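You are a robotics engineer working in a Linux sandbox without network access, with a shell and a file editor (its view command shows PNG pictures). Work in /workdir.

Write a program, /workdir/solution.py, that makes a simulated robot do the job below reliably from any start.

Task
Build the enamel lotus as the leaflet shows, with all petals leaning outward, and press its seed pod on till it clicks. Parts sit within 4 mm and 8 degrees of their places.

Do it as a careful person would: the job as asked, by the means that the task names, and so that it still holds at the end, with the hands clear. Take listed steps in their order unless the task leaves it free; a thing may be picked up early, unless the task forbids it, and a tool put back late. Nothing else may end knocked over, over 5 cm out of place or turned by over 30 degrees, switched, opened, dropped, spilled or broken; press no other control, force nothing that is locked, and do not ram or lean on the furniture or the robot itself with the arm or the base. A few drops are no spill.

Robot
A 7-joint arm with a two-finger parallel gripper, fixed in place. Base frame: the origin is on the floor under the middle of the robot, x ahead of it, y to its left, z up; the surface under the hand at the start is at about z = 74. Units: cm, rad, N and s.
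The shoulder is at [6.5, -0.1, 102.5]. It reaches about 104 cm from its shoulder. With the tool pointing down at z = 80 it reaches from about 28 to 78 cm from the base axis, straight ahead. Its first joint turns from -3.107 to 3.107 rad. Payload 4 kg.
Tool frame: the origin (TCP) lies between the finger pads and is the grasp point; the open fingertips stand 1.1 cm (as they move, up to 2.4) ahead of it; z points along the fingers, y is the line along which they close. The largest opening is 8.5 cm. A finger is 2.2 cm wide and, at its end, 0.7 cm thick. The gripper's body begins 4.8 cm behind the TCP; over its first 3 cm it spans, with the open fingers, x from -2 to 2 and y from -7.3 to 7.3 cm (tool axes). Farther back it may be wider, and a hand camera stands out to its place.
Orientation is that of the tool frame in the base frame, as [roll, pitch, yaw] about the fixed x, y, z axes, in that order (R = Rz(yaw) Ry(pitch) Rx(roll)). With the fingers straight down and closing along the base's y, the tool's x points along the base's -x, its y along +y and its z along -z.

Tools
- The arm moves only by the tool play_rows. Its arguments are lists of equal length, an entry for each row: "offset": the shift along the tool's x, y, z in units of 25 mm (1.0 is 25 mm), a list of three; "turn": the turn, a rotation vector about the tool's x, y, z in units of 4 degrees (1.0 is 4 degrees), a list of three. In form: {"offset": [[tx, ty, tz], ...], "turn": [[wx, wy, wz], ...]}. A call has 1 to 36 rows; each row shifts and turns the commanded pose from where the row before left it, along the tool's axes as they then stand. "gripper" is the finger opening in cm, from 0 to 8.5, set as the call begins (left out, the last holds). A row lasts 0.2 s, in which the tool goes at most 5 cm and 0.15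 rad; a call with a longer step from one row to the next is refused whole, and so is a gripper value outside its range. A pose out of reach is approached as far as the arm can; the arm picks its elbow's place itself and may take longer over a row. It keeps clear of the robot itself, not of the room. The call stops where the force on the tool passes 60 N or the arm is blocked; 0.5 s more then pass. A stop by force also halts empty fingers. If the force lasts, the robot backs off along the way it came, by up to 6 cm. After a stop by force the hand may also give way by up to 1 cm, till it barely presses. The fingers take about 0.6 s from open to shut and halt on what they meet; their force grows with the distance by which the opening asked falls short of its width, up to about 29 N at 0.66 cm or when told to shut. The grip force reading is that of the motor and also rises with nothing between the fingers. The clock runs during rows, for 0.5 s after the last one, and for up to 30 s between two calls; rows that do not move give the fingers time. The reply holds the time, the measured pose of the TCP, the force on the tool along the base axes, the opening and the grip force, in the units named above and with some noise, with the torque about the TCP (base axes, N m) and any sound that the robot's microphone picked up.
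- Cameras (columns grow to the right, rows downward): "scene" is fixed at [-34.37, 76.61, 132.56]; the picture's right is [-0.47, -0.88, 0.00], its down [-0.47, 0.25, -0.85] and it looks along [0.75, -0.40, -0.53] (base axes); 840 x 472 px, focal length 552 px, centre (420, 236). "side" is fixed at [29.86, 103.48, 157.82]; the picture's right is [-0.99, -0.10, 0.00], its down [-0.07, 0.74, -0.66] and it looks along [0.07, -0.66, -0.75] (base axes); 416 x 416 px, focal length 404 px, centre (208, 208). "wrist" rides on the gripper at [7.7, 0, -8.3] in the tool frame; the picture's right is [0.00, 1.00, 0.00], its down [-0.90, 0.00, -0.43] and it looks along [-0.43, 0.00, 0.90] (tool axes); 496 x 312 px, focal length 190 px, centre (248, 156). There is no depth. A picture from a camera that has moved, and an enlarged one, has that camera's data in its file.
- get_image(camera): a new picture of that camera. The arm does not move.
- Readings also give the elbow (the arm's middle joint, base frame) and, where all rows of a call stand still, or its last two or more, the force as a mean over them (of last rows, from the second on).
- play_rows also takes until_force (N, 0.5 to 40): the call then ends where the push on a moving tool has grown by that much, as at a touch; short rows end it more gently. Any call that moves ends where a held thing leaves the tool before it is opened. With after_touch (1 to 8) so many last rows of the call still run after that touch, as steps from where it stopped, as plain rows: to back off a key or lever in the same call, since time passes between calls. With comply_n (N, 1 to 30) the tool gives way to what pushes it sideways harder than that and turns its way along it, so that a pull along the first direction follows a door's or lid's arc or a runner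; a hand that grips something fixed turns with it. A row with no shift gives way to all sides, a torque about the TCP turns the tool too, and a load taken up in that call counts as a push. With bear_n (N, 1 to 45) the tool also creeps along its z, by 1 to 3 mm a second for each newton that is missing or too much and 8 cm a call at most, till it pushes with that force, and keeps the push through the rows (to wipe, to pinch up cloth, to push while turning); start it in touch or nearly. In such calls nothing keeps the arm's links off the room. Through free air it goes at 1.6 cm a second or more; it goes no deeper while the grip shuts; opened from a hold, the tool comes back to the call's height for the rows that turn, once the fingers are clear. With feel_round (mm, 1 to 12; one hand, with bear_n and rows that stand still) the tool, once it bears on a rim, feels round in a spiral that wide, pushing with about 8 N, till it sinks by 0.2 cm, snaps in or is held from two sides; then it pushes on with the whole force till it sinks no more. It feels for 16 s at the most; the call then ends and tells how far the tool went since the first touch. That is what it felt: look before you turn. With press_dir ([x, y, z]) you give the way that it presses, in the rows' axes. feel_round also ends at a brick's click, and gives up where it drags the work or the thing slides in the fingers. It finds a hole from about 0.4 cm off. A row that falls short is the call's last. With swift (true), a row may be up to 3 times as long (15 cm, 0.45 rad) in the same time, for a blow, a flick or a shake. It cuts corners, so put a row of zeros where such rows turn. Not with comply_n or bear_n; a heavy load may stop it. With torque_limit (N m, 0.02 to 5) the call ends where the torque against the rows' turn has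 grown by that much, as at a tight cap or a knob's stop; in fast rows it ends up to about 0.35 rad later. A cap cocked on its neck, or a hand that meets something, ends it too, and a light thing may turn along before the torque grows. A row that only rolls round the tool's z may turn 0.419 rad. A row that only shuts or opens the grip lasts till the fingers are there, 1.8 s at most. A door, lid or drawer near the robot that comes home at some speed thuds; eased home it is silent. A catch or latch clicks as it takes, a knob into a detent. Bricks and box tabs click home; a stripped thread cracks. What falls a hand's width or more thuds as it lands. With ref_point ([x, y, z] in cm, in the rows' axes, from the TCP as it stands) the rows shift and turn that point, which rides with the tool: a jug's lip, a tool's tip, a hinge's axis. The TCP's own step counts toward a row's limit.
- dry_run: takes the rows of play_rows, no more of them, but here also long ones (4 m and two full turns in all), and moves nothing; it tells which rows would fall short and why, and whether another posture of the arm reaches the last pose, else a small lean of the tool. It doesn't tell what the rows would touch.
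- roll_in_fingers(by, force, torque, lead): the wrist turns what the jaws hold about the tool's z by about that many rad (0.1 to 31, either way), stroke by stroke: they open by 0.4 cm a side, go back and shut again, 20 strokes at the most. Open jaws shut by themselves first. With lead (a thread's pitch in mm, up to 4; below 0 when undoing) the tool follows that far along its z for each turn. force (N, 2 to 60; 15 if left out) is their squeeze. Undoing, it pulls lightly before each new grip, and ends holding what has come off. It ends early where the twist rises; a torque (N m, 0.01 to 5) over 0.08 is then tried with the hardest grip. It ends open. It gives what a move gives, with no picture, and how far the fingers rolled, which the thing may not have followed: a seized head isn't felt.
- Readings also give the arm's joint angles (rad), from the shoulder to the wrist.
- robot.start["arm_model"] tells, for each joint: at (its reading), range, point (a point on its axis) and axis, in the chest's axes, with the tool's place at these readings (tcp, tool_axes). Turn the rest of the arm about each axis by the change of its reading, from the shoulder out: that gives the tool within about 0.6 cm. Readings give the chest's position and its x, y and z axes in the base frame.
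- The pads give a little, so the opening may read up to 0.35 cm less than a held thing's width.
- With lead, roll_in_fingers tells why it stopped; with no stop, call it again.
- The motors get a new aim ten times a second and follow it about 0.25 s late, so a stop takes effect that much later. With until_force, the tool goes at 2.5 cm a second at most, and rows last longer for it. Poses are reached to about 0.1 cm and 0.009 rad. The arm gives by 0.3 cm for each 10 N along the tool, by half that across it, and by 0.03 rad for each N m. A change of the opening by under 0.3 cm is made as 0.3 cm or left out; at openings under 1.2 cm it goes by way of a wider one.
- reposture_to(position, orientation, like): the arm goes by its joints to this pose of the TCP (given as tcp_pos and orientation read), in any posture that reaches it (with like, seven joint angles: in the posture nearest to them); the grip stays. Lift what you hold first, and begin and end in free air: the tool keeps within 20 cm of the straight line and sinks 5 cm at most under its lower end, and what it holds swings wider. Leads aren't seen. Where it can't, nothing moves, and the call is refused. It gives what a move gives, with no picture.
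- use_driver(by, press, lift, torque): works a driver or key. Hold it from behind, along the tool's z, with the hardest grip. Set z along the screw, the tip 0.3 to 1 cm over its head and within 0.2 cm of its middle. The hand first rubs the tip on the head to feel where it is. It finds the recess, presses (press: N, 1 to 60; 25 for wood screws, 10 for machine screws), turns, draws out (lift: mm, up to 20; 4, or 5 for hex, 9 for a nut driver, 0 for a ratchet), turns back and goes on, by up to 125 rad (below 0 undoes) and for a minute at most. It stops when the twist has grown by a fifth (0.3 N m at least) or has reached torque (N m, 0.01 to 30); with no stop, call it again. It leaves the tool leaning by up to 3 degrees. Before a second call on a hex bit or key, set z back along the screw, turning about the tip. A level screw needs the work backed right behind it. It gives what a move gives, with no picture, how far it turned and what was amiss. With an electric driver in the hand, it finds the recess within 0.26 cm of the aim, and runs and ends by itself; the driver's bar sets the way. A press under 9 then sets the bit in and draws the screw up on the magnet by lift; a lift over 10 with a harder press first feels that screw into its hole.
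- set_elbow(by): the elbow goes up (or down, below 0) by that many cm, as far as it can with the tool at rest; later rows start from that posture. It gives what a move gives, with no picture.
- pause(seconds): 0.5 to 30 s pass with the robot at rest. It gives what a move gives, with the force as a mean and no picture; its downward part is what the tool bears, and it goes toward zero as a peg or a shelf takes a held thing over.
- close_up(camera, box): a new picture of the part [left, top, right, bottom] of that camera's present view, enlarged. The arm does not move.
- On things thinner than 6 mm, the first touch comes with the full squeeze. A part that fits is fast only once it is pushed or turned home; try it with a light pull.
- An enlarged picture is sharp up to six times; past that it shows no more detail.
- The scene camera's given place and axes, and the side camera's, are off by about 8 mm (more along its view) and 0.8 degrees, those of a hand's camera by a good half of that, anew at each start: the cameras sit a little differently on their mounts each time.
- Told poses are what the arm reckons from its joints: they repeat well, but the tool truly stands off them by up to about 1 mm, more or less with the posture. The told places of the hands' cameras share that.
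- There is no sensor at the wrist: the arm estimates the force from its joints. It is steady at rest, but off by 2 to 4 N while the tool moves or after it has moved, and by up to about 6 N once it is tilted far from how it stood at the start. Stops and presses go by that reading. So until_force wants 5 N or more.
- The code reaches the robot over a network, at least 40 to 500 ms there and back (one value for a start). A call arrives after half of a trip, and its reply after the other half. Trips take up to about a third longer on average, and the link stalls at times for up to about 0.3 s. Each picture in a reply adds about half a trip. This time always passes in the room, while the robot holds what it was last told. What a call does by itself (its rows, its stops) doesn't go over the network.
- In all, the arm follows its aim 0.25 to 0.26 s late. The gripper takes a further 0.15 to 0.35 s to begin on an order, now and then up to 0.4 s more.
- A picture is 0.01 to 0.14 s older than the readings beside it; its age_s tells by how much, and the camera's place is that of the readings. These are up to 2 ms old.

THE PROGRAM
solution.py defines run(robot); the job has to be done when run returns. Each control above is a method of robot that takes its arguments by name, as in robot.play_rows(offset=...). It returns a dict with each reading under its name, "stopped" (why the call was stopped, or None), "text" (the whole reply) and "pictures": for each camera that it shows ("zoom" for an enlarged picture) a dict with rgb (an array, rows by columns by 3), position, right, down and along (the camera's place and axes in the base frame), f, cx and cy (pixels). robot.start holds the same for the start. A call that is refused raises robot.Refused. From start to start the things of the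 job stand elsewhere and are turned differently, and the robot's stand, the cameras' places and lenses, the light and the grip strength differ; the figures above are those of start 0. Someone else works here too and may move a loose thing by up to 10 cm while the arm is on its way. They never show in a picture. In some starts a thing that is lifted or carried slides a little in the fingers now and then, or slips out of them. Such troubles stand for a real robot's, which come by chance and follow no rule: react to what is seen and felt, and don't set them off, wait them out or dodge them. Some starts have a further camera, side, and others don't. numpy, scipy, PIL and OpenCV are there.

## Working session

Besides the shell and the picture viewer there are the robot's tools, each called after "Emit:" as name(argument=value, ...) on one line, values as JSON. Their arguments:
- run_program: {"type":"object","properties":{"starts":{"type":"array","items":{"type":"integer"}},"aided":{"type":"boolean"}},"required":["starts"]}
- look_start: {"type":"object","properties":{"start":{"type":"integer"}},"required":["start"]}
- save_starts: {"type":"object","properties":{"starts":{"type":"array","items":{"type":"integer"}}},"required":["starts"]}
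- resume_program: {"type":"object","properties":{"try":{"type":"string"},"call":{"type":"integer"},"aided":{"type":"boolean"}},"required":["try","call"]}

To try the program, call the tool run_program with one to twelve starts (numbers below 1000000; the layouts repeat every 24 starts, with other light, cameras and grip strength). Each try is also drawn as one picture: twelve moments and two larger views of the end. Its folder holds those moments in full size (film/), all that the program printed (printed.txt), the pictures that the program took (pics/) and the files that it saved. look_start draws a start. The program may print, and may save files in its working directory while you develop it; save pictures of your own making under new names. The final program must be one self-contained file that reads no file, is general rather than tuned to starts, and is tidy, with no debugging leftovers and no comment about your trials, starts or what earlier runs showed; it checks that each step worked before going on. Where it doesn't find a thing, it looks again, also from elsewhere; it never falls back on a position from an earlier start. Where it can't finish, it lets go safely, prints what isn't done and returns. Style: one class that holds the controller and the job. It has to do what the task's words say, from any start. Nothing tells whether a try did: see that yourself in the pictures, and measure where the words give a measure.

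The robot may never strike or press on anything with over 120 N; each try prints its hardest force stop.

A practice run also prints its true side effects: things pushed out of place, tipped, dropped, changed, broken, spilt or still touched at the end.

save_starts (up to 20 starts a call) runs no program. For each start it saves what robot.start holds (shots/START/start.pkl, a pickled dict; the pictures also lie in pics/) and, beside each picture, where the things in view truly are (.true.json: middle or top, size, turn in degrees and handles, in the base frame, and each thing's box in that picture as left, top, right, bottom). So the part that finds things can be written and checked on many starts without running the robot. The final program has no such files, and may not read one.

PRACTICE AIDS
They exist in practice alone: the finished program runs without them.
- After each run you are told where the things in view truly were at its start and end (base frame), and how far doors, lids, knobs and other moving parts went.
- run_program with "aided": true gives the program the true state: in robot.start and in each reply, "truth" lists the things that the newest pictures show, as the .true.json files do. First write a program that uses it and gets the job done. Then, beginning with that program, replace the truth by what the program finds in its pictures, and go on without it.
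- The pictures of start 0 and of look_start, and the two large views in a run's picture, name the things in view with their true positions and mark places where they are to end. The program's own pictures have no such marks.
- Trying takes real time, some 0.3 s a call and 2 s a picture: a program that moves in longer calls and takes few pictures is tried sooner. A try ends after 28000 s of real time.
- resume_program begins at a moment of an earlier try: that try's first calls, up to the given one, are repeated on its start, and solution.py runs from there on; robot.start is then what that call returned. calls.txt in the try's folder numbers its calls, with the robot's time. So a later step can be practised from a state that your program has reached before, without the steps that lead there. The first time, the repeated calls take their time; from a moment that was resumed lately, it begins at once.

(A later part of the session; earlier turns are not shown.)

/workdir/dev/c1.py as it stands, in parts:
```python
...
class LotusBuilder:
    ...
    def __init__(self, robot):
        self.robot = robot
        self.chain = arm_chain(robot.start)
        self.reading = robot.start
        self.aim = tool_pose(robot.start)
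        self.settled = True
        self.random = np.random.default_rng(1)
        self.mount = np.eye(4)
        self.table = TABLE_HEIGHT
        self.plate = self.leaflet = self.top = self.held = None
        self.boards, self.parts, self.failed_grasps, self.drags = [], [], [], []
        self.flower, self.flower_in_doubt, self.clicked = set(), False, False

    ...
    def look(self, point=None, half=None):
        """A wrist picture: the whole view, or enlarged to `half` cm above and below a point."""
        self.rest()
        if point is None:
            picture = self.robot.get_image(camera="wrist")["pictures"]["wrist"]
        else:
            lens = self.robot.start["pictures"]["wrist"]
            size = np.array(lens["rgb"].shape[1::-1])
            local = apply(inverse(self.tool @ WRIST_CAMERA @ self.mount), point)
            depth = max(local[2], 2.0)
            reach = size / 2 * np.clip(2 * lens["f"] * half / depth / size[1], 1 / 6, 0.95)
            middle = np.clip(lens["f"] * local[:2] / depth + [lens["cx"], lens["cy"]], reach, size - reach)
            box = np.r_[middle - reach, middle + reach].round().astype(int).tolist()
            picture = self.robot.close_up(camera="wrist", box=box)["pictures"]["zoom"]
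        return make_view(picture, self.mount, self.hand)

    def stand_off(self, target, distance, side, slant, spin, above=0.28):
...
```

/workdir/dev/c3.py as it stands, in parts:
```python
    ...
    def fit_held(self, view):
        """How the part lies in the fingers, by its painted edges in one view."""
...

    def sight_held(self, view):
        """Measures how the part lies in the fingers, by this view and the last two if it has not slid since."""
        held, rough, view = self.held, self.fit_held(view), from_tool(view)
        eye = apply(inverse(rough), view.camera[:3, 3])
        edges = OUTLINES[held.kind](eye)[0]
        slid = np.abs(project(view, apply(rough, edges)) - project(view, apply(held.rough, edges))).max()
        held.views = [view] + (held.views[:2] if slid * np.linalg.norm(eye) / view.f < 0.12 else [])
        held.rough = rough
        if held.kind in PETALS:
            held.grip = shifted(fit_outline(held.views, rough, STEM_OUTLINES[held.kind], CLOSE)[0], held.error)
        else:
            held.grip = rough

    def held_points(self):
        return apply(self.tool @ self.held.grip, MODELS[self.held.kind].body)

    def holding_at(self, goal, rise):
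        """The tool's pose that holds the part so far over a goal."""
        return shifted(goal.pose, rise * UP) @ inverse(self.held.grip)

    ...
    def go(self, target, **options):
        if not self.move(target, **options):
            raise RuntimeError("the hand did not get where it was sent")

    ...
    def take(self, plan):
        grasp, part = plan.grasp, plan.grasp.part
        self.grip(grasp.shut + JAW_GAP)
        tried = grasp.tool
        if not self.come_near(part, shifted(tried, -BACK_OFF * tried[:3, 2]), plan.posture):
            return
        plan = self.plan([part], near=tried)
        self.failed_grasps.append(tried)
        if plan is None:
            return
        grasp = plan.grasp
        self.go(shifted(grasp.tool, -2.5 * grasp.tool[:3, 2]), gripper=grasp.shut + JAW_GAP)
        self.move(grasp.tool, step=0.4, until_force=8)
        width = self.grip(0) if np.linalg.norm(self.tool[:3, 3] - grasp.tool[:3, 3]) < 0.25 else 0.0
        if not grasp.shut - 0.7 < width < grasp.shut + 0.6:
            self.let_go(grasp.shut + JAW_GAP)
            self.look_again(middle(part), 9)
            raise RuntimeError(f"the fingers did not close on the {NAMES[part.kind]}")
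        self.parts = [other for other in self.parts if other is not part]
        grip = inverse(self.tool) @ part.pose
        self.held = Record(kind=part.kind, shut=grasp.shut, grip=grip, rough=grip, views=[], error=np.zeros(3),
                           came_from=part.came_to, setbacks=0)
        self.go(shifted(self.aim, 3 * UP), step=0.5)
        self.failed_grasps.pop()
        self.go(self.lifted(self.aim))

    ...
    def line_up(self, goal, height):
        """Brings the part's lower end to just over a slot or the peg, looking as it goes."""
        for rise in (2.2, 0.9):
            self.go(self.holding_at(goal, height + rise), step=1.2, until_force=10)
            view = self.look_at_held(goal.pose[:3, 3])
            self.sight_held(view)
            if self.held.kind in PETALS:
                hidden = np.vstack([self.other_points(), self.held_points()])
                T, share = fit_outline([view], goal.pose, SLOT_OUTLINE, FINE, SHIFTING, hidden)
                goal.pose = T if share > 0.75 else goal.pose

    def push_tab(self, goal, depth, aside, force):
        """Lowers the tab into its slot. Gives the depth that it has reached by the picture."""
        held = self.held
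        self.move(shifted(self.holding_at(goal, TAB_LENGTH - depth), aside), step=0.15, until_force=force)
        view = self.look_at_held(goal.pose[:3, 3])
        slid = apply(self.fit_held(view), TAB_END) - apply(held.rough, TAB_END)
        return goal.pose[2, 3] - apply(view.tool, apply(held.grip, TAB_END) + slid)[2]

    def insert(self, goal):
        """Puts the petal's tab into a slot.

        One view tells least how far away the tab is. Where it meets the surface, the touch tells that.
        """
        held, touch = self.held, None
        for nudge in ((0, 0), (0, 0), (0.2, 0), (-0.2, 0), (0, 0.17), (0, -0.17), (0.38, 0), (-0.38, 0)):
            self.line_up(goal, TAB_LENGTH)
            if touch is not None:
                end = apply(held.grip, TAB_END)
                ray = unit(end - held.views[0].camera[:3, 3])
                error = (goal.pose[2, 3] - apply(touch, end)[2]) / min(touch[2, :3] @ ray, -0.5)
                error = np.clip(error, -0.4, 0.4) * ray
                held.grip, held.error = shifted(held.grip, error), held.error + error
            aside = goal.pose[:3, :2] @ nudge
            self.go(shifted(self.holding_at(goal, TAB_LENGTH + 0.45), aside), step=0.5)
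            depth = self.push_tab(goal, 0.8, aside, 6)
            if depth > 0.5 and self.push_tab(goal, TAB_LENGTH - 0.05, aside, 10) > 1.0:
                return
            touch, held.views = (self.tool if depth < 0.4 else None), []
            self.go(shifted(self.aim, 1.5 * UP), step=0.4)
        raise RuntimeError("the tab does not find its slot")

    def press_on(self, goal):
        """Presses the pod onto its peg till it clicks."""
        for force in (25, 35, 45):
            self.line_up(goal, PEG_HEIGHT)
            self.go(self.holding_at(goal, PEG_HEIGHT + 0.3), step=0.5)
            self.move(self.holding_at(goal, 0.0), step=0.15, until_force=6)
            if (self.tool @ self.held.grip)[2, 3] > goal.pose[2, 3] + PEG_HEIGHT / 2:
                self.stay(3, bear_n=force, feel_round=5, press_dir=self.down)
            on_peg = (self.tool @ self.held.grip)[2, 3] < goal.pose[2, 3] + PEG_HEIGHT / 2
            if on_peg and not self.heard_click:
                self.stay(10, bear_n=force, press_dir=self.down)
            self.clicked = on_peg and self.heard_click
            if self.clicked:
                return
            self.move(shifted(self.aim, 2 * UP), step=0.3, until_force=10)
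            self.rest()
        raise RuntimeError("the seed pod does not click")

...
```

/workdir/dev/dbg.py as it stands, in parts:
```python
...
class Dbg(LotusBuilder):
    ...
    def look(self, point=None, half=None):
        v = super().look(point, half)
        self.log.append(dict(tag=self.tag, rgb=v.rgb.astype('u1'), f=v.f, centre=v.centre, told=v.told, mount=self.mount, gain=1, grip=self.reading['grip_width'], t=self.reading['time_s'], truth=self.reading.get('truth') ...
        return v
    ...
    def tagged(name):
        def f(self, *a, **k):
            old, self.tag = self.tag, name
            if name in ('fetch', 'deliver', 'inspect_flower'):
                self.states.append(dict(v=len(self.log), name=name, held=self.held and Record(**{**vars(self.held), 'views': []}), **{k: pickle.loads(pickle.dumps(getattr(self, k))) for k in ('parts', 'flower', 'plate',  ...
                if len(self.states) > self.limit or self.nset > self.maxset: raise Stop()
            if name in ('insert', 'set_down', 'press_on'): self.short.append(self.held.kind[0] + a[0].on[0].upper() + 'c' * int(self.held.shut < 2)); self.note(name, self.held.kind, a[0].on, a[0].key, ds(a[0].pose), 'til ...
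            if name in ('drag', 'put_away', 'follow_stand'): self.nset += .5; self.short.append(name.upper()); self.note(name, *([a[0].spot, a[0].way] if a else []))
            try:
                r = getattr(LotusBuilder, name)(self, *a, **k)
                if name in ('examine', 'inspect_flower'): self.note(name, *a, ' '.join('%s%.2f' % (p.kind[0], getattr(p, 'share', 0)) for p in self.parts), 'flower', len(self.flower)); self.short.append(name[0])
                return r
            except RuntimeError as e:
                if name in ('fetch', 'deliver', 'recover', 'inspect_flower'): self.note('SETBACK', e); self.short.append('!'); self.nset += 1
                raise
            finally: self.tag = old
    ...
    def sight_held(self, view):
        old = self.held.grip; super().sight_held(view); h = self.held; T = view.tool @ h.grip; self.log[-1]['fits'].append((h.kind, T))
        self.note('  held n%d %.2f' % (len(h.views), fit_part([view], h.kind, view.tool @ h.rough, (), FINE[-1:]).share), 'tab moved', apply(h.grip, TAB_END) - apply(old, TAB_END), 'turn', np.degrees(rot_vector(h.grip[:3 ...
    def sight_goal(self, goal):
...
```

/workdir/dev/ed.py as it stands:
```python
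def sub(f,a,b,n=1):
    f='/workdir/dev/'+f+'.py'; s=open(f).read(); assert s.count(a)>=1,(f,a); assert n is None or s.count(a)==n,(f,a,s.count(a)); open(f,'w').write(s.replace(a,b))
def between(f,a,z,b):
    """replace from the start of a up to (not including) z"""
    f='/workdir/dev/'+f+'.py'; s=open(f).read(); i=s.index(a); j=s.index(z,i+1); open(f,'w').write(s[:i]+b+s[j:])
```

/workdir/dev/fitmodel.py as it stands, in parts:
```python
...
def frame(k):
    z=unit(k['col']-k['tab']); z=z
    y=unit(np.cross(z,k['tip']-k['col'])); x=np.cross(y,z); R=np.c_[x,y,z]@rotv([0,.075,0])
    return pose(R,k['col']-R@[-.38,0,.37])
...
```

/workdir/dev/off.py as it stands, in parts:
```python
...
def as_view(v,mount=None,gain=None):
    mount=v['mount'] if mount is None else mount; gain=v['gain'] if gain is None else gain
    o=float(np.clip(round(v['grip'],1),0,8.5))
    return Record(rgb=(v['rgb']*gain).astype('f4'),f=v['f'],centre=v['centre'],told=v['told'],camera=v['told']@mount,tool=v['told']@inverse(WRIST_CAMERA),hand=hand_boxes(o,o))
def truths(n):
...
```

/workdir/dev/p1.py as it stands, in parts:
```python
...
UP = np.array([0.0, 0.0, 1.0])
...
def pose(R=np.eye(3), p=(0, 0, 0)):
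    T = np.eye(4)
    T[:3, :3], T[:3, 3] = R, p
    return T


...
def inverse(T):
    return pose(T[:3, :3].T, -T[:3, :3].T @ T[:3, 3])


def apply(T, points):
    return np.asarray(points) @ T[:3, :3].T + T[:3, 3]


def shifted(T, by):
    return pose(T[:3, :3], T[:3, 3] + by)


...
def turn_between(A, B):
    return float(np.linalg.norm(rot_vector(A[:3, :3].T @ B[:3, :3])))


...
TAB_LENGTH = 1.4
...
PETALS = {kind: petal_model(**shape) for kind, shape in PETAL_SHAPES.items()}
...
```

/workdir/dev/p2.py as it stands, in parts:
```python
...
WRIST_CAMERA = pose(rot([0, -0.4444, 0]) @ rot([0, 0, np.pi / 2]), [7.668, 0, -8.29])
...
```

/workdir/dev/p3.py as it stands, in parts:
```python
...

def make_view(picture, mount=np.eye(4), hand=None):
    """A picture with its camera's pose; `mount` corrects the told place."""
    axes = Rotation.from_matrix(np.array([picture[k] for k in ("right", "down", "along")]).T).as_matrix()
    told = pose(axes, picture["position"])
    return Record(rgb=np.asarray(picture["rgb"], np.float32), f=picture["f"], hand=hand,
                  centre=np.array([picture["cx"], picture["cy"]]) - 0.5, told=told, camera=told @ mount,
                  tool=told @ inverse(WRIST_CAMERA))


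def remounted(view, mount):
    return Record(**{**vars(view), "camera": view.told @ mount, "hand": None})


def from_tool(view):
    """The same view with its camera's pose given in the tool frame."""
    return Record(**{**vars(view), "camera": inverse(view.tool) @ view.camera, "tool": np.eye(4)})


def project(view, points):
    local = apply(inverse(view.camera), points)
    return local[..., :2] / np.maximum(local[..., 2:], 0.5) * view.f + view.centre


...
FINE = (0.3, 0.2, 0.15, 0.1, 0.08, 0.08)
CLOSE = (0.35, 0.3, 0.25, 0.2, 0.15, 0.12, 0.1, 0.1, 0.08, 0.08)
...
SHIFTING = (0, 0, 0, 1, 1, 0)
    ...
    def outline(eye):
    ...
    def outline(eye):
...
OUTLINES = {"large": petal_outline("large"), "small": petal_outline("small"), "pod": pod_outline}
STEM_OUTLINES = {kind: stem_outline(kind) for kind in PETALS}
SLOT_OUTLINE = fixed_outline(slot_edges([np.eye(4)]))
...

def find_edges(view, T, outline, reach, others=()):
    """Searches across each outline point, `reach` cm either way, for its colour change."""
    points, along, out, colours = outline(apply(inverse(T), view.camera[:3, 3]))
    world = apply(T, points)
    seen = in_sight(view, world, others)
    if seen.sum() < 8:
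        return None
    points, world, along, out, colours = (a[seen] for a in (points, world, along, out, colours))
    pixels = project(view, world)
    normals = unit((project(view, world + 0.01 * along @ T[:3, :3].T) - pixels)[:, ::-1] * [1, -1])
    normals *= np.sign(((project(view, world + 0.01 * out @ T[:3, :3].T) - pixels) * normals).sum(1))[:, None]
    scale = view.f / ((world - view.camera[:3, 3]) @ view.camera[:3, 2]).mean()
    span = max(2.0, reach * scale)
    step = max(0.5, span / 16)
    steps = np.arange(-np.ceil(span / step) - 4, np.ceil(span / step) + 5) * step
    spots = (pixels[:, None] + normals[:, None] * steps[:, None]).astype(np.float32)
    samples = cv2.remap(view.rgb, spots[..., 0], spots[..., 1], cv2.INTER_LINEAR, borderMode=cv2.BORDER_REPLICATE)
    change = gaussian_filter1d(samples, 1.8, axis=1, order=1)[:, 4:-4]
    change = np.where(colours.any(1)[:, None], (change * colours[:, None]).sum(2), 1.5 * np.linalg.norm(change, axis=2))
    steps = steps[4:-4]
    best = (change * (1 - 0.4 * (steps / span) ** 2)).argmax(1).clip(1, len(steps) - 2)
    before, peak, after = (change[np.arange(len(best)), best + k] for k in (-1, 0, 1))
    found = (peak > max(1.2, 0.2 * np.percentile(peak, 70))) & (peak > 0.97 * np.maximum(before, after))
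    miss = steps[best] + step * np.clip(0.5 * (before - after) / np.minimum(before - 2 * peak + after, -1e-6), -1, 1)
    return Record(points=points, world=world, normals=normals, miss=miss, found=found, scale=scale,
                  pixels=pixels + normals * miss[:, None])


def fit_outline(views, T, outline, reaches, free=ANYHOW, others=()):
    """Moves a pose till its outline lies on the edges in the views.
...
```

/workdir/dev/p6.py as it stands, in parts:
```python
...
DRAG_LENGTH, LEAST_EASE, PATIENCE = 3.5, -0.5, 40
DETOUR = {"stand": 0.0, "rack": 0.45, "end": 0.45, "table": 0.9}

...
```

```bash
cd /workdir && export OMP_NUM_THREADS=1 && cp dev/c3.py dev/c3_022.txt && python3 - <<'E'
exec(open('dev/ed.py').read())
between('p3','def make_view(','def remounted(','''def make_view(picture, mount=np.eye(4), hand=None, place=WRIST_CAMERA[:3, 3]):
    """A picture with its camera's pose. `place` is where on the tool the camera is told to be; `mount` corrects it."""
    axes = Rotation.from_matrix(np.array([picture[k] for k in ("right", "down", "along")]).T).as_matrix()
    told = pose(axes, picture["position"])
    return Record(rgb=np.asarray(picture["rgb"], np.float32), f=picture["f"], hand=hand,
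                  centre=np.array([picture["cx"], picture["cy"]]) - 0.5, told=told, camera=told @ mount,
                  tool=told @ inverse(pose(WRIST_CAMERA[:3, :3], place)))


''')
between('p3','def from_tool(','def project(','''def carried(view, by):
    """The same view with its camera and the hand moved."""
    return Record(**{**vars(view), "camera": by @ view.camera, "tool": by @ view.tool})


def from_tool(view):
    """The same view with its camera's pose given in the tool frame."""
    return carried(view, inverse(view.tool))


''')
sub('p3','''def find_edges(''','''def apparent_shift(view, outline, A, B):
    """How far an outline moves across the line of sight from one pose to another."""
    eye = apply(inverse(A), view.camera[:3, 3])
    points = outline(eye)[0]
    pixels = np.abs(project(view, apply(A, points)) - project(view, apply(B, points))).max(initial=0)
    return pixels * np.linalg.norm(eye) / view.f


def find_edges(''')
sub('c1','''        self.mount = np.eye(4)
''','''        self.mount, self.camera_places = np.eye(4), []
''')
sub('c1','''        return make_view(picture, self.mount, self.hand)
''','''        self.camera_places.append(apply(inverse(self.tool), picture["position"]))
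        return make_view(picture, self.mount, self.hand, np.mean(self.camera_places, axis=0))
''')
between('c3','    def sight_held(','    def held_points(','''    def sight_held(self, view):
        """Measures how the part lies in the fingers. A petal's tab is fitted to earlier views as well."""
        held, rough, view = self.held, self.fit_held(view), from_tool(view)
        held.grip = held.rough = rough
        if held.kind in PETALS:
            held.sightings = [(v, then) for v, then in held.sightings if turn_between(then, rough) < 0.25][:3]
            held.sightings.append((view, rough))
            views = [carried(v, rough @ inverse(then)) if apparent_shift(v, OUTLINES[held.kind], rough, then) > 0.06
                     else v for v, then in held.sightings]
            held.grip = fit_outline(views, rough, STEM_OUTLINES[held.kind], CLOSE)[0]

''')
sub('c3','''        self.held = Record(kind=part.kind, shut=grasp.shut, grip=grip, rough=grip, views=[], error=np.zeros(3),
                           came_from=part.came_to, setbacks=0)''','''        self.held = Record(kind=part.kind, shut=grasp.shut, grip=grip, rough=grip, sightings=[],
                           came_from=part.came_to, setbacks=0)''')
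sub('c3','''fit_outline([view], goal.pose, SLOT_OUTLINE, FINE, SHIFTING, hidden)''','''fit_outline([view], goal.pose, SLOT_OUTLINE, (0.45,) + FINE, SHIFTING, hidden)''')
between('c3','    def insert(','    def press_on(','''    def insert(self, goal):
        """Puts the petal's tab into a slot. Where it meets the slot's edge, it is tried again a little aside."""
        for nudge in NUDGES:
            self.line_up(goal, TAB_LENGTH)
            aside = goal.pose[:3, :2] @ nudge
            self.go(shifted(self.holding_at(goal, TAB_LENGTH + 0.45), aside), step=0.5)
            if self.push_tab(goal, 0.8, aside, 6) > 0.5 and self.push_tab(goal, TAB_LENGTH - 0.05, aside, 10) > 1.0:
                return
            self.go(shifted(self.aim, 1.5 * UP), step=0.4)
        raise RuntimeError("the tab does not find its slot")

''')
sub('p6','''DETOUR =''','''NUDGES = ((0, 0), (0, 0), (0.16, 0), (-0.16, 0), (0, 0.14), (0, -0.14), (0.34, 0), (-0.34, 0))
DETOUR =''')
sub('dbg',"(len(h.views),","(len(h.sightings),")
sub('dbg',", 'err', h.error)",")")
sub('dbg',"'views': []","'sightings': []")
sub('dbg',"told=v.told, mount","told=v.told, tool=v.tool, mount")
sub('off',"tool=v['told']@inverse(WRIST_CAMERA)","tool=v.get('tool',v['told']@inverse(WRIST_CAMERA))")
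E
cat dev/c2.py
```

```text
    # ------------------------------------------------------------ planning

    def floor(self, points, margin=0.0):
        """The height of the table, board, rack or plate under each point; `margin` widens the last three."""
        heights = np.full(len(points), self.table)
        for board in self.boards:
            local = apply(inverse(board), points)
            on_felt = np.abs(local[:, :2]).max(1) < BOARD_HALF + margin
            heights += np.where(in_rack(local, margin), RACK_HEIGHT, FELT_HEIGHT * on_felt)
        return heights + PLATE_HEIGHT * (self.from_stand(points) < PLATE_RADIUS + margin)

    def from_stand(self, points):
        return np.linalg.norm(points[..., :2] - self.plate[:2, 3], axis=-1)

    def rack_slots(self, board):
        return [board @ flat_pose((x, y, RACK_HEIGHT), side * np.pi / 2) for x, y in RACK_SLOTS for side in (1, -1)]

    def settle(self, part, way=UP):
        """Shifts a part's measured pose along `way` till it rests on what is under it."""
        body, origin = body_points([part]), part.pose[:3, 3]
        slots = [T[:3, 3] for board in self.boards for T in self.rack_slots(board)]
        slot = min(slots, key=lambda p: np.linalg.norm(p - origin))
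        if np.linalg.norm(slot - origin) < 0.8 and part.pose[2, 2] > 0.95:
            rise = slot[2] - origin[2]
        else:
            skin = BODY_RADIUS * (part.kind != "pod")
            rise = np.clip(0, *((self.floor(body, margin) - body[:, 2]).max() + skin for margin in (-0.4, 0.2)))
        if -0.55 < rise < 0.8:
            part.pose = shifted(part.pose, rise * way / max(way[2], 0.5))

    def seated_parts(self, but=None):
        return [Record(kind=key[0], pose=self.plate @ SEATS[key]) for key in sorted(self.flower) if key != but]

    def other_points(self, skip=None):
        return body_points([part for part in self.parts if part is not skip] + self.seated_parts())

    def obstacles(self, near, radius, skip=None):
        """Points on the parts, the boards and the stand round a place."""
        points = np.vstack([self.other_points(skip), apply(self.plate, STAND_POINTS),
                            *(apply(board, BOARD_POINTS) for board in self.boards)])
        return points[np.linalg.norm(points - near, axis=1) < radius]

    def gaps(self, T, hand, points):
        """How far the hand's boxes stay from the points, and how far its corners stay over the floor."""
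        corners, local = apply(T, hand.corners), apply(inverse(T), points)
        local = local[((local > hand.corners.min(0) - 1) & (local < hand.corners.max(0) + 1)).all(1)]
        apart = box_distances(hand, local).min(1, initial=1.0) - BODY_RADIUS
        return apart, (corners[:, 2] - self.floor(corners)).reshape(-1, 8).min(1)

    def hand_gap(self, T, hand, points):
        """The least room that the fingers have; below 0 too where the rest of the hand has under 0.5 cm."""
        gaps = np.minimum(*self.gaps(T, hand, points))
        return min(gaps[:4].min(), gaps[4:].min() - 0.5, self.room_clearance(apply(T, hand.corners)) - 2)

    def grasps(self, part, near=None):
        """The ways in which the fingers get at a part, best first; with `near`, those like that tool pose."""
        points = self.obstacles(middle(part), 9, part)
        found = []
        for hold in holds(part.kind):
            R = part.pose[:3, :3] @ hold.R
            tilt = angle_between(R[:, 2], -UP)
            if tilt > 1.0 or abs(R[2, 1]) > 0.55 or (near is not None and min(
                    angle_between(R[:, 2], near[:3, 2]) + angle_between(sign * R[:, 1], near[:3, 1])
                    for sign in (1, -1)) > 0.4):
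                continue
            shut = round(2 * hold.contacts[0, 1], 1)
            hand = finger_boxes(round(shut + JAW_GAP, 1), shut)
            level_with = pose(R, apply(part.pose, hold.tips) - fingertip(shut) * R[:, 2])
            corners = apply(level_with, hand.corners)
            depth = min(1.3, (corners[:, 2] - self.floor(corners) - 0.06).min() / -R[2, 2])
            around = np.vstack([points, apply(part.pose, hold.wings)])
            while firmness(hold.contacts, depth) > 0.15:
                T = shifted(level_with, depth * R[:, 2])
                apart = self.gaps(T, hand, around)[0].min()
                if apart > 0.03:
                    worth = firmness(hold.contacts, depth) - hold.cost - 0.12 * tilt ** 2 + 0.5 * min(apart - 0.3, 0)
                    for turned in (T, T @ flat_pose((0, 0, 0), np.pi)):
                        if near is not None and turn_between(turned, near) > 1:
                            continue
                        doubt = sum(0.4 * (turn_between(turned, bad) < 0.3) for bad in self.failed_grasps
                                    if np.linalg.norm(bad[:3, 3] - T[:3, 3]) < 1.5)
                        found.append(Record(part=part, tool=turned, shut=shut, worth=worth - doubt,
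                                            grip=inverse(turned) @ part.pose))
                    if depth < 0.75 or part.kind == "large":
                        break
                    depth = 0.65
                depth -= 0.15
        return sorted(found, key=lambda grasp: -grasp.worth)

    def grasp_posture(self, grasp):
        """The posture from which the arm can carry out a grasp, or None."""
        T = grasp.tool
        if plain_posture(self.chain, T) is None:
            return None
        hand = hand_boxes(round(grasp.shut + JAW_GAP, 1), grasp.shut)
        points = self.obstacles(T[:3, 3], 45, grasp.part)[::2]
        back = shifted(T, -BACK_OFF * T[:3, 2])
        path = [self.raised(back, 6), back, T, shifted(T, 3 * UP)]
        if min(self.hand_gap(step, hand, points) for step in path + [self.raised(T, 10)]) < 0:
            return None
        return posture_along(self.chain, path)

    def goals(self, kind, came_to, skip=None):
        """The free places where a part of this kind may go, each with a cost.

        They are on the stand, in a rack, on the table, or, for the pod, on its end on the table.
        Those like the place that it last came to cost more, by varying amounts, so that no try repeats itself.
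        """
        spins, body, goals = rad(np.arange(0, 360, 15)), MODELS[kind].body, []

        def add(on, key, poses, costs):
            out = np.linalg.norm(poses[0][:2, 3] - self.chain.shoulder[:2])
            detour = DETOUR[on] + (on != "stand") * 0.01 * max(0, abs(out - 55) - 7)
            points = self.obstacles(poses[0][:3, 3], 48, skip)
            costs = detour + np.array(costs) + (on == came_to) * self.random.uniform(0.8, 1.5, len(poses))
            goals.extend(Record(kind=kind, on=on, key=key, pose=T, points=points, cost=cost)
                         for T, cost in zip(poses, costs))

        if kind == "pod":
            add("stand", (kind, 0), [self.plate @ flat_pose((0, 0, 0), spin) for spin in spins], 0 * spins)
        else:
            for k, slot in enumerate(slot_poses(kind)):
                if (kind, k) not in self.flower:
                    add("stand", (kind, k), [self.plate @ slot], [0])
            loose = cKDTree(self.other_points(skip))
            for k, board in enumerate(self.boards):
                for T in self.rack_slots(board):
                    if min(loose.query(apply(T, body) + rise * UP)[0].min() for rise in (0, 3)) > 1.5:
                        add("rack", k, [T], [0])
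        for spot, cramped in self.free_spots(skip):
            inward = heading(self.chain.shoulder - spot)
            for T, cost in laid_down(kind):
                add("table", None, [flat_pose(spot, inward + spin) @ T for spin in spins[::2]],
                    cost + cramped + 0.1 * np.abs(np.abs(spins[::2] - np.pi) - 2.0))
            if kind == "pod":
                add("end", None, [flat_pose(spot, spin) for spin in spins], cramped + 0 * spins)
        return goals

    def free_spots(self, skip=None):
        """A few level places within easy reach, each with a cost for the room that it lacks round it."""
        spots = apply(self.top.frame, grid(np.arange(self.top.ends[0] + 16, self.top.ends[1] - 16, 1.0),
                                           np.arange(10, 44, 1.0), [0.0]))
        spots[:, 2] = self.floor(spots)
        points = self.obstacles(spots.mean(0), 200, skip)
        room = [cKDTree(points[points[:, 2] > self.table + height, :2]).query(spots[:, :2])[0] + spare
                for height, spare in ((0, 2.0 * (spots[:, 2] > self.table)), (FELT_HEIGHT, 0))]
        room = np.min([*room, leaflet_distance(self.leaflet, spots) - 8, self.from_stand(spots) - 12], axis=0)
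        room[spots[:, 2] > self.table + FELT_HEIGHT + 0.1] = 0
        out = np.linalg.norm(spots[:, :2] - self.chain.shoulder[:2], axis=1)
        worth = np.minimum(room, 7) - 0.1 * np.abs(out - 55) - 0.3 * np.maximum(0, out - 70)
        worth -= 0.15 * np.maximum(0, 20 - self.from_edge(spots))
        found = []
        while len(found) < 3 and (not found or worth.max() > 2):
            k = worth.argmax()
            found.append((spots[k], 0.5 * max(0, 6 - room[k])))
            worth[np.linalg.norm(spots - spots[k], axis=1) < 12] = 0
        return found

    def placing(self, grip, shut, goal, least):
        """What it is worth to put a part held like this at a goal, and the posture for it; None if under `least`."""
        T = goal.pose @ inverse(grip)
        tilt = angle_between(T[:3, 2], -UP)
        worth = -goal.cost - 0.12 * tilt ** 2
        if goal.on in ("stand", "rack"):
            steepness = unit((T @ WRIST_CAMERA)[:3, 3] - goal.pose[:3, 3])[2]
            worth -= 0.6 * ramp(steepness, 0.7, 0.45)
            if steepness < 0.45 or (goal.kind == "pod" and tilt > 0.2) or not in_plain_view(goal.kind, grip, shut):
                return None
        if worth <= least or tilt > 1.25 or plain_posture(self.chain, T) is None:
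            return None
        hand = hand_boxes(round(shut + RELEASE_GAP, 1), shut)
        gap = self.hand_gap(T, hand, goal.points)
        if gap > -0.05:
            gap = min(gap, *(self.hand_gap(shifted(T, rise * UP), hand, goal.points) for rise in (1.2, 3, 7)))
        worth += 0.0 if goal.on == "table" else 1.5 * min(gap - 0.25, 0)
        if gap < (-0.05 if goal.on == "stand" else 0.03) or worth <= least:
            return None
        posture = posture_along(self.chain, [self.raised(T, 10), shifted(T, 3 * UP), T])
        return None if posture is None else Record(goal=goal, worth=worth, posture=posture)

    def best_placing(self, grip, shut, goals, least=-9.0):
        best = None
        for goal in sorted(goals, key=lambda goal: goal.cost):
            if -goal.cost <= least:
                break
            best = self.placing(grip, shut, goal, least) or best
            least = best.worth if best else least
        return best

    def covered(self, part):
        """Whether another part lies in the way up."""
        others = self.other_points(part)
        body = body_points([part])
        return len(others) and min(cKDTree(others).query(body + rise * UP)[0].min() for rise in (0.8, 1.5, 2.5, 4)) < 0.25

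    def plan(self, parts, near=None):
        """The best grasp of one of these parts, with a place to take it to; or None."""
        best = None
        for part in parts:
            goals = self.goals(part.kind, part.came_to, part)
            hindrance = 1.5 * self.covered(part)
            for grasp in self.grasps(part, near):
                least = (best.worth if best else -9.0) + 0.01 - grasp.worth + hindrance
                if least >= 0:
                    break
                posture = self.grasp_posture(grasp)
                placing = None if posture is None else self.best_placing(grasp.grip, grasp.shut, goals, least)
                if placing:
                    best = Record(grasp=grasp, posture=posture, goal=placing.goal, ease=grasp.worth - hindrance,
                                  worth=grasp.worth + placing.worth - hindrance)
        return best

    def plan_drag(self, part):
        """How the shut fingertips can draw a part into the open: their pose, the posture and the shift; or None."""
        body, spot = body_points([part]), middle(part)
        if self.from_stand(spot) < 11 and spot[2] > self.plate[2, 3]:
            return None
        spot[2] = body[np.linalg.norm(body[:, :2] - spot[:2], axis=1) < 1.3, 2].max() + BODY_RADIUS
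        points = self.obstacles(spot, 40, part)
        beside = cKDTree(points[points[:, 2] > body[:, 2].min() + 0.2, :2])
        inward = self.chain.shoulder - spot
        far = np.clip(np.linalg.norm(inward[:2]) - 60, -10, 15) / 7
        inward = heading(inward)

        def worth(way):
            steps = [body + share * DRAG_LENGTH * way for share in (0.2, 0.5, 1.0)]
            room = sum(min(beside.query(step[:, :2])[0].min(), 2.5) for step in steps)
            blocked = sum(np.mean(self.floor(step) > step[:, 2] + 0.1) for step in steps)
            cramped = max(0, 12 - self.room_clearance(steps[-1]))
            tried = sum(max(0, way @ old) ** 4 for place, old in self.drags if np.linalg.norm(place - spot) < 1.5)
            return room - 30 * blocked - 0.5 * cramped - 3 * tried + far * way @ level(inward)

        way = max((level(angle) for angle in rad(np.arange(0, 360, 15))), key=worth)
        for tilt, side, spin in product((0, 0.25, 0.5, 0.75), (0, 0.8, -0.8, 1.6, -1.6), (0, 0.8, -0.8, 1.6, -1.6)):
            R = rot(tilt * level(inward + side + np.pi / 2)) @ rot([0, 0, inward + spin]) @ rot([0, np.pi, 0])
            T = pose(R, spot - fingertip(0.0) * R[:, 2])
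            path = [self.raised(T, 12), shifted(T, BACK_OFF * UP), T, shifted(T, DRAG_LENGTH * way)]
            if min(self.hand_gap(step, hand_boxes(0.0, 0.0), points) for step in path) > -0.15:
                posture = posture_along(self.chain, path)
                if posture is not None:
                    return Record(part=part, spot=spot, tool=T, posture=posture, way=way)
        return None
```

```bash
cd /workdir && grep -n "OFF False" runs/022_start*/notes.txt | cut -c1-260; n=$(grep -n "OFF False" runs/022_start12/notes.txt | head -1 | cut -d: -f1); sed -n "$((n-14)),$((n+16))p" runs/022_start12/notes.txt | cut -c1-200; sed -n 60,160p dev/p2.py
```

```text
runs/022_start1/notes.txt:260:1088 v147   OFF False [ 0.15  0.11 -0.91] 0.009 [ 0.21  0.79 -0.02  1.66  0.01  0.68  0.03] []
runs/022_start1/notes.txt:340:1429 v184   OFF False [-0.05  0.01 -1.88] 0.009 [ 0.57  0.66  0.01  1.5  -0.01  0.98 -0.49] []
runs/022_start10/notes.txt:524:2675 v273   OFF False [ 0.05  0.03 -1.53] 0.008 [ 0.92  0.66  0.01  1.49 -0.01  0.99 -1.33] []
runs/022_start11/notes.txt:253:1254 v143   OFF False [-0.07  0.37 -0.65] 0.008 [ 0.07  1.16  0.    0.8  -0.01  1.18  0.06] []
runs/022_start11/notes.txt:254:1256 v143   OFF False [-0.05 -0.32 -0.75] 0.005 [ 0.07  1.13  0.01  0.79 -0.01  1.23  0.06] []
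runs/022_start11/notes.txt:422:1943 v225   OFF False [ 0.5  -0.56 -0.49] 0.018 [ 1.63  1.58 -0.87  0.02  1.61  2.05  1.07] ['out of reach, approached as far as the arm can: row 3 (row 3: joint 4, 6 at its end (1 is at the shoulder); short by 0.9 cm and 0.017 r
runs/022_start11/notes.txt:439:2007 v231   OFF False [-0.06  0.01 -1.42] 0.003 [ 0.89  0.75  0.01  1.31 -0.01  1.09 -0.24] []
runs/022_start12/notes.txt:110:641 v69   OFF False [-0.09 -0.07 -0.81] 0.008 [ 0.93  1.   -0.02  1.1   0.02  0.8  -0.02] []
runs/022_start12/notes.txt:520:2582 v268   OFF False [-0.75 -0.33  1.15] 0.790 [ 1.34  1.56 -0.    0.18 -2.37 -2.04  0.97] ['out of reach, approached as far as the arm can: row 4 (row 4: joint 6 at its end (1 is at the shoulder); short by 0.2 cm and 0.087 rad)
runs/022_start12/notes.txt:544:2696 v277   OFF False [-0.    0.1  -1.55] 0.004 [ 0.67  0.66 -0.    1.49  0.    0.99 -0.35] []
runs/022_start13/notes.txt:471:2345 v247   OFF False [ 0.01  0.02 -1.44] 0.002 [ 0.9   0.68  0.02  1.45 -0.02  1.02 -1.5 ] []
runs/022_start14/notes.txt:586:2792 v327   OFF False [ 0.05 -0.07 -2.1 ] 0.009 [ 0.56  0.56 -0.02  1.71  0.01  0.87  1.14] []
runs/022_start2/notes.txt:346:1843 v194   OFF False [ 0.04  0.01 -1.47] 0.004 [ 0.91  0.57  0.01  1.66 -0.01  0.91 -1.71] []
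runs/022_start3/notes.txt:306:1689 v173   OFF False [-0.01  0.01 -0.84] 0.010 [ 0.21  1.2   0.    0.66 -0.01  1.03  0.02] []
runs/022_start3/notes.txt:407:2156 v223   OFF False [-0.05 -0.04 -1.07] 0.003 [ 0.63  0.51  0.    1.76  0.    0.87 -0.82] []
runs/022_start4/notes.txt:385:2048 v215   OFF False [ 0.05 -0.   -1.29] 0.002 [ 0.13  0.56 -0.    1.66  0.    0.92  0.72] []
runs/022_start5/notes.txt:368:1842 v200   OFF False [-0.06 -0.02 -1.42] 0.012 [ 0.7   0.38 -0.04  2.    0.03  0.76  0.16] []
runs/022_start6/notes.txt:97:623 v64   OFF False [-0.07  0.   -0.97] 0.003 [ 1.52  1.14 -0.01  0.75  0.02  1.   -0.06] []
runs/022_start6/notes.txt:107:666 v68   OFF False [ 0.02 -0.02 -1.24] 0.001 [ 1.52  1.04 -0.01  0.99  0.02  0.86 -0.03] []
runs/022_start6/notes.txt:364:1828 v193   OFF False [-0.02 -0.02 -1.79] 0.004 [ 1.07  0.62 -0.04  1.57  0.03  0.95  0.14] []
runs/022_start9/notes.txt:377:1886 v206   OFF False [-0.04 -0.04 -1.29] 0.002 [ 0.66  0.72 -0.01  1.36  0.01  1.06  0.03] []
598 v65   held n3 0.89 tab moved [-0.   -0.01 -0.02] turn [ 0.2 -0.3  0.1] vs rough [0.01 0.01 0.03] err [0. 0. 0.]
598 v65   slot [0. 0.]
602 v65   play {'until_force': 6} stop: None F [0.4, -2.1, 2.6] w 5.21 z 86.15
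604 v66   push 0.8 res [-0.02  0.05] reached 0.83
607 v67   push 1.35 res None reached 1.32
613 v68   seated ('large', 4) True 0.79 [-0.01 -0.04  0.07] [ 0.6 -1.1  0.4]
613 v68 plan NONE
613 v68 drag [50.02 59.78 74.9 ] [-0.71 -0.71  0.  ]
616 v68   play {'gripper': 0.0} stop: None F [-0.8, -0.9, 3.1] w 0.0 z 89.56
629 v69  renew True [-0.02 -0.09  0.  ] 0.6
632 v69   play {'until_force': 8} stop: None F [1.7, -0.7, 2.1] w 0.0 z 78.03
636 v69   play {'until_force': 5} stop: stopped in row 15: the force on the tool changed by as much as was asked; t F [0.4, -0.6, 3.1] w 0.0 z 77.08
639 v69   play {'bear_n': 9} stop: None F [2.7, 2.3, 7.5] w 0.0 z 77.03
639 v69   OFF True [ 0.12  0.23 -0.05] 0.013 [ 0.94  1.03 -0.01  1.11  0.03  0.73 -0.02] []
641 v69   OFF False [-0.09 -0.07 -0.81] 0.008 [ 0.93  1.   -0.02  1.1   0.02  0.8  -0.02] []
661 v72 examine [48.78 58.54 74.9 ] 9 s0.56 s0.77 s0.60 s0.82 p0.71 s0.71 l0.81 flower 4
661 v72 plan large [47.58 57.65 74.7 ] -> stand shut 5.3 worth 0.60 0.58 tilt 31 grip [3.04 0.   3.46] [-180.  -20. -180.]
674 v73  renew True [ 0.05 -0.05  0.  ] 0.6
674 v73  replan large [47.63 57.6  74.7 ] -> stand shut 5.3 worth 0.60 0.58 tilt 31 grip [3.04 0.   3.46] [180. -20. 180.]
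678 v73   play {'until_force': 8} stop: None F [-0.9, -0.4, 1.9] w 6.19 z 76.52
680 v73   play {'gripper': 0.0} stop: None F [-0.3, -1.3, 1.0] w 5.16 z 76.59
684 v74   held n1 0.86 tab moved [-0.06  0.02  0.02] turn [-0.9 -0.  -0.4] vs rough [-0.01 -0.01  0.01] err [0. 0. 0.]
684 v74   route 2 edge 15 top 104 clear 0.2
691 v75   held n2 0.83 tab moved [ 0.    0.   -0.01] turn [-0.3  0.1 -0.2] vs rough [ 0.04 -0.04 -0.03] err [0. 0. 0.]
691 v76   goal [-0.07  0.  ] 0.3
692 v76 insert large stand ('large', 3) [43.25 29.68 81.95] [   0.     0.  -140.9] tilt 20
697 v77   held n3 0.86 tab moved [ 0.01  0.   -0.03] turn [-0.2  0.3 -0.1] vs rough [ 0.06 -0.02 -0.06] err [0. 0. 0.]
700 v78   held n3 0.85 tab moved [ 0.02  0.01 -0.04] turn [-0.4  0.5 -0.2] vs rough [ 0.1  -0.   -0.13] err [0. 0. 0.]
700 v78   slot [0.1  0.06]
705 v78   play {'until_force': 6} stop: None F [1.8, -2.5, 2.9] w 5.16 z 86.83
706 v79   push 0.8 res [-0.   -0.03] reached 0.80
    """The same for the fingers' ends alone."""
    hand = hand_boxes(opening, shut)
    return Record(axes=hand.axes[:6], centres=hand.centres[:6], halves=hand.halves[:6], corners=hand.corners[:48])


def box_distances(hand, points):
    """Distance of each point (tool frame) from each of the hand's boxes; below 0 inside."""
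    beyond = np.abs((points - hand.centres) @ hand.axes) - hand.halves
    return np.linalg.norm(np.maximum(beyond, 0), axis=2) + np.minimum(beyond.max(2), 0)


def behind_fingers(hand, eye, points):
    """Which points (tool frame) the fingers or the palm hide from the eye."""
    axes, centres, halves = hand.axes[:11], hand.centres[:11], hand.halves[:11]
    start, way = (eye - centres) @ axes, (points - eye) @ axes + 1e-9
    first, second = (-halves - start) / way, (halves - start) / way
    enter, leave = np.minimum(first, second).max(2), np.maximum(first, second).min(2)
    return ((enter < leave) & (enter < 0.98) & (leave > 0)).any(0)


def tool_pose(reading):
    return pose(Rotation.from_euler("xyz", reading["orientation"]).as_matrix(), reading["tcp_pos"])


def arm_chain(start):
    model = start["arm_model"]
    chest = pose(np.array(start["chest axes"]).T, start["chest position"])
    tool = pose(Rotation.from_matrix(np.array(model["tool_axes"]).T).as_matrix(), model["tcp"])
    points = apply(chest, model["point"])
    limits = np.array(model["range"])
    limits[0] = limits[0].clip(-SHOULDER_TURN, SHOULDER_TURN)
    return Record(at=np.array(model["at"]), limits=limits, points=points, tool=chest @ tool,
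                  axes=unit(model["axis"]) @ chest[:3, :3].T, shoulder=np.r_[points[0, :2], points[1, 2]])


def forward(chain, q):
    """The tool's pose, and the joints' points and axes, at these joint angles."""
    R, shift, points, axes = np.eye(3), np.zeros(3), [], []
    for point, axis, angle in zip(chain.points, chain.axes, q - chain.at):
        points.append(R @ point + shift)
        axes.append(R @ axis)
        R = R @ rot(axis * angle)
        shift = points[-1] - R @ point
    return pose(R, shift) @ chain.tool, np.array(points), np.array(axes)


def solve_arm(chain, T, q, margin=0.06):
    """Joint angles near `q` that reach the pose, or None."""
    low, high = chain.limits.T + [[margin], [-margin]]
    q = np.clip(q, low, high)
    for _ in range(40):
        reached, points, axes = forward(chain, q)
        error = np.r_[T[:3, 3] - reached[:3, 3], 30 * rot_vector(T[:3, :3] @ reached[:3, :3].T)]
        if np.linalg.norm(error) < 0.05:
            return q
        J = np.vstack([np.cross(axes, reached[:3, 3] - points).T, 30 * axes.T])
        for _ in range(2):
            step = J.T @ np.linalg.solve(J @ J.T + 2 * np.eye(6), error)
            J[:, ((q <= low) & (step < 0)) | ((q >= high) & (step > 0))] = 0
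        q = np.clip(q + step * min(1, 0.3 / np.abs(step).max()), low, high)
    return None


def plain_posture(chain, T):
    """Rough joint angles for a pose with the elbow on top, or None where it is out of reach."""
    wrist = T[:3, 3] - WRIST_BACK * T[:3, 2] - chain.shoulder
    out, distance = np.hypot(*wrist[:2]), np.linalg.norm(wrist)
    if out < 20 or not 28 < distance < 72:
        return None
    elbow = np.arccos((distance ** 2 - UPPER_ARM ** 2 - FOREARM ** 2) / (2 * UPPER_ARM * FOREARM))
    lean = np.arctan2(out, wrist[2]) - np.arctan2(FOREARM * np.sin(elbow), UPPER_ARM + FOREARM * np.cos(elbow))
    R = (rot([0, 0, heading(wrist)]) @ rot([0, lean + elbow, 0])).T @ T[:3, :3]
    bend = np.arccos(np.clip(R[2, 2], -1, 1))
    if bend > 1.85:
        return None
    side = 1 if R[0, 2] > -0.25 * abs(R[1, 2]) else -1
    twist = -heading(side * R[:, 2]) * min(1, bend / 0.7)
    R = (rot([0, 0, -twist]) @ rot([0, side * bend, 0])).T @ R
    return np.array([heading(wrist), lean, 0, elbow, twist, side * bend, -heading(-R[:, 0])])


def posture_along(chain, path):
    """Joint angles at the first pose of a path from which the arm can follow all of it, or None."""
    q = plain_posture(chain, path[-1])
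    for T in path[::-1]:
        q = None if q is None else solve_arm(chain, T, q, margin=0.22)
    return None if q is None or abs(q[2]) > 0.9 else q


def looking_pose(target, distance, side, slant, spin, above=0.28):
    """The tool's pose that puts the camera `distance` from the target.

    The camera stands toward the heading `side`, `slant` off the vertical. The picture's down points
    toward the heading `spin`, and the target shows `above` (rad) over its middle, clear of the fingers.
    """
    along = -np.sin(slant) * level(side) - np.cos(slant) * UP
    right = unit(np.cross(level(spin), along))
    camera = pose(np.c_[right, np.cross(along, right), along] @ rot([-above, 0, 0]), target - distance * along)
    return camera @ inverse(WRIST_CAMERA)
```

```bash
cd /workdir && sed -n "506,535p" runs/022_start12/notes.txt | cut -c1-220; awk '$2>2540 && $2<2600' runs/022_start12/calls.txt | tr '\n' ';'; sed -n "416,426p" runs/022_start11/notes.txt | cut -c1-220
```

```text
2486 v261 put_away
2486 v261   route 3 edge 23 top 95 clear -0.2
2499 v261   play {'until_force': 6} stop: None F [1.1, -0.6, 1.2] w 3.17 z 77.02
2531 v264 examine [38.33 49.5  74.15] 10 p0.67 flower 10
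2531 v264 plan pod [37.86 48.47 75.77] -> end shut 3.2 worth 0.74 0.16 tilt 18 grip [-2.99  0.    2.83] [131.9 -41.6  59.2]
2549 v265  renew True [-0.01  0.02 -0.04] 21.0
2549 v265  replan pod [37.85 48.49 75.73] -> end shut 3.2 worth 0.74 0.16 tilt 18 grip [-2.99 -0.    2.83] [149.4 -54.5  36.1]
2553 v265   play {'until_force': 8} stop: None F [1.0, -0.7, 1.9] w 4.08 z 76.94
2555 v265   play {'gripper': 0.0} stop: None F [1.0, -1.1, 2.4] w 3.17 z 76.96
2560 v266   held n1 0.69 tab moved [ 0.02 -0.06 -0.13] turn [0. 0. 0.] vs rough [0. 0. 0.] err [0. 0. 0.]
2560 v266   route 1 edge 24 top 93 clear 0.7
2571 v266 set_down pod end None [38.33 49.5  74.15] [0. 0. 0.] tilt 60
2572 v267   held n1 0.72 tab moved [-0.   -0.    0.58] turn [ 51.    3.1 -31.6] vs rough [0. 0. 0.] err [0. 0. 0.]
2579 v268   held n1 0.69 tab moved [ 0.01  0.   -0.02] turn [ 50.   -0.1 -33.1] vs rough [0. 0. 0.] err [0. 0. 0.]
2582 v268   OFF False [-0.75 -0.33  1.15] 0.790 [ 1.34  1.56 -0.    0.18 -2.37 -2.04  0.97] ['out of reach, approached as far as the arm can: row 4 (row 4: joint 6 at its end (1 is at the shoulder); short by 0.2 cm and 0
2582 v268 SETBACK the hand did not get where it was sent
2586 v268   play {'gripper': 0.0} stop: None F [0.3, -2.1, 0.1] w 3.17 z 94.99
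2587 v269   held n1 0.71 tab moved [-0.02  0.01  0.05] turn [ 50.   -0.1 -33.1] vs rough [0. 0. 0.] err [0. 0. 0.]
2587 v269   route 2 edge 8 top 123 clear 1.0
2610 v269 set_down pod end None [38.33 49.5  74.15] [  0.   0. 120.] tilt 56
2611 v270   held n2 0.70 tab moved [ 0.02 -0.01 -0.02] turn [ 2.5 -0.  -1.7] vs rough [0. 0. 0.] err [0. 0. 0.]
2618 v271   held n3 0.70 tab moved [ 0.01 -0.   -0.01] turn [0. 0. 0.] vs rough [0. 0. 0.] err [0. 0. 0.]
2621 v271   play {'until_force': 6} stop: None F [0.1, -2.4, 2.1] w 3.17 z 78.43
2626 v271 plan pod [38.33 49.5  76.75] -> stand shut 3.2 worth 0.50 0.50 tilt 0 grip [0.   0.   5.31] [180.   0.   0.]
2654 v272  renew True [-0.22  0.26  0.  ] 1.4
2654 v272  replan pod [38.11 49.76 76.75] -> stand shut 3.2 worth 0.50 0.50 tilt 0 grip [0.   0.   5.31] [180.   0.   0.]
2660 v272   play {'until_force': 8} stop: None F [1.1, 0.2, 0.3] w 4.08 z 79.4
2662 v272   play {'gripper': 0.0} stop: None F [1.2, 0.3, 0.5] w 3.17 z 79.4
2666 v273   held n1 0.66 tab moved [-0.02  0.05 -0.16] turn [0. 0. 0.] vs rough [0. 0. 0.] err [0. 0. 0.]
2666 v273   route 3 edge 14 top 104 clear 0.4
1305 2542.9 s reposture_to;1306 2547.8 s play_rows;1307 2549.1 s pause;1308 2549.2 s close_up;1309 2550.8 s play_rows;1310 2552.8 s play_rows;1311 2554.9 s play_rows;1312 2556.7 s play_rows;1313 2558.4 s play_rows;1314 2559.6 s pause;1315 2559.8 s close_up;1316 2565.1 s reposture_to;1317 2568.1 s reposture_to;1318 2570.8 s reposture_to;1319 2572.1 s pause;1320 2572.2 s close_up;1321 2578.0 s play_rows;1322 2579.2 s pause;1323 2579.4 s close_up;1324 2581.8 s play_rows;1325 2584.4 s play_rows;1326 2586.1 s play_rows;1327 2587.3 s pause;1328 2587.4 s close_up;1329 2595.0 s reposture_to;1330 2599.3 s reposture_to;1915 v223   held n1 0.59 tab moved [0.03 0.04 0.06] turn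 [0. 0. 0.] vs rough [0. 0. 0.] err [0. 0. 0.]
1915 v223   route 3 edge 1 top 104 clear 0.9
1927 v223 set_down pod end None [24.89 57.67 74.94] [ 0.  0. 45.] tilt 49
1928 v224   held n2 0.54 tab moved [-0.11 -0.01  0.02] turn [0. 0. 0.] vs rough [0. 0. 0.] err [0. 0. 0.]
1933 v225   held n3 0.54 tab moved [ 0.1   0.01 -0.02] turn [0. 0. 0.] vs rough [0. 0. 0.] err [0. 0. 0.]
1936 v225   play {'until_force': 6} stop: None F [1.1, -2.5, 1.9] w 3.16 z 79.22
1943 v225   OFF False [ 0.5  -0.56 -0.49] 0.018 [ 1.63  1.58 -0.87  0.02  1.61  2.05  1.07] ['out of reach, approached as far as the arm can: row 3 (row 3: joint 4, 6 at its end (1 is at the shoulder); short by 0.9 cm an
1943 v225 plan pod [24.89 57.67 77.54] -> stand shut 3.2 worth 0.50 0.50 tilt 0 grip [0.   0.   5.31] [180.   0.   0.]
1970 v226  renew True [ 0. -0.  0.] 5.2
1970 v226  replan pod [24.89 57.66 77.54] -> stand shut 3.2 worth 0.50 0.50 tilt 0 grip [0.   0.   5.31] [180.   0.   0.]
1975 v226   play {'until_force': 8} stop: None F [0.2, -0.9, -0.7] w 4.08 z 80.28
```

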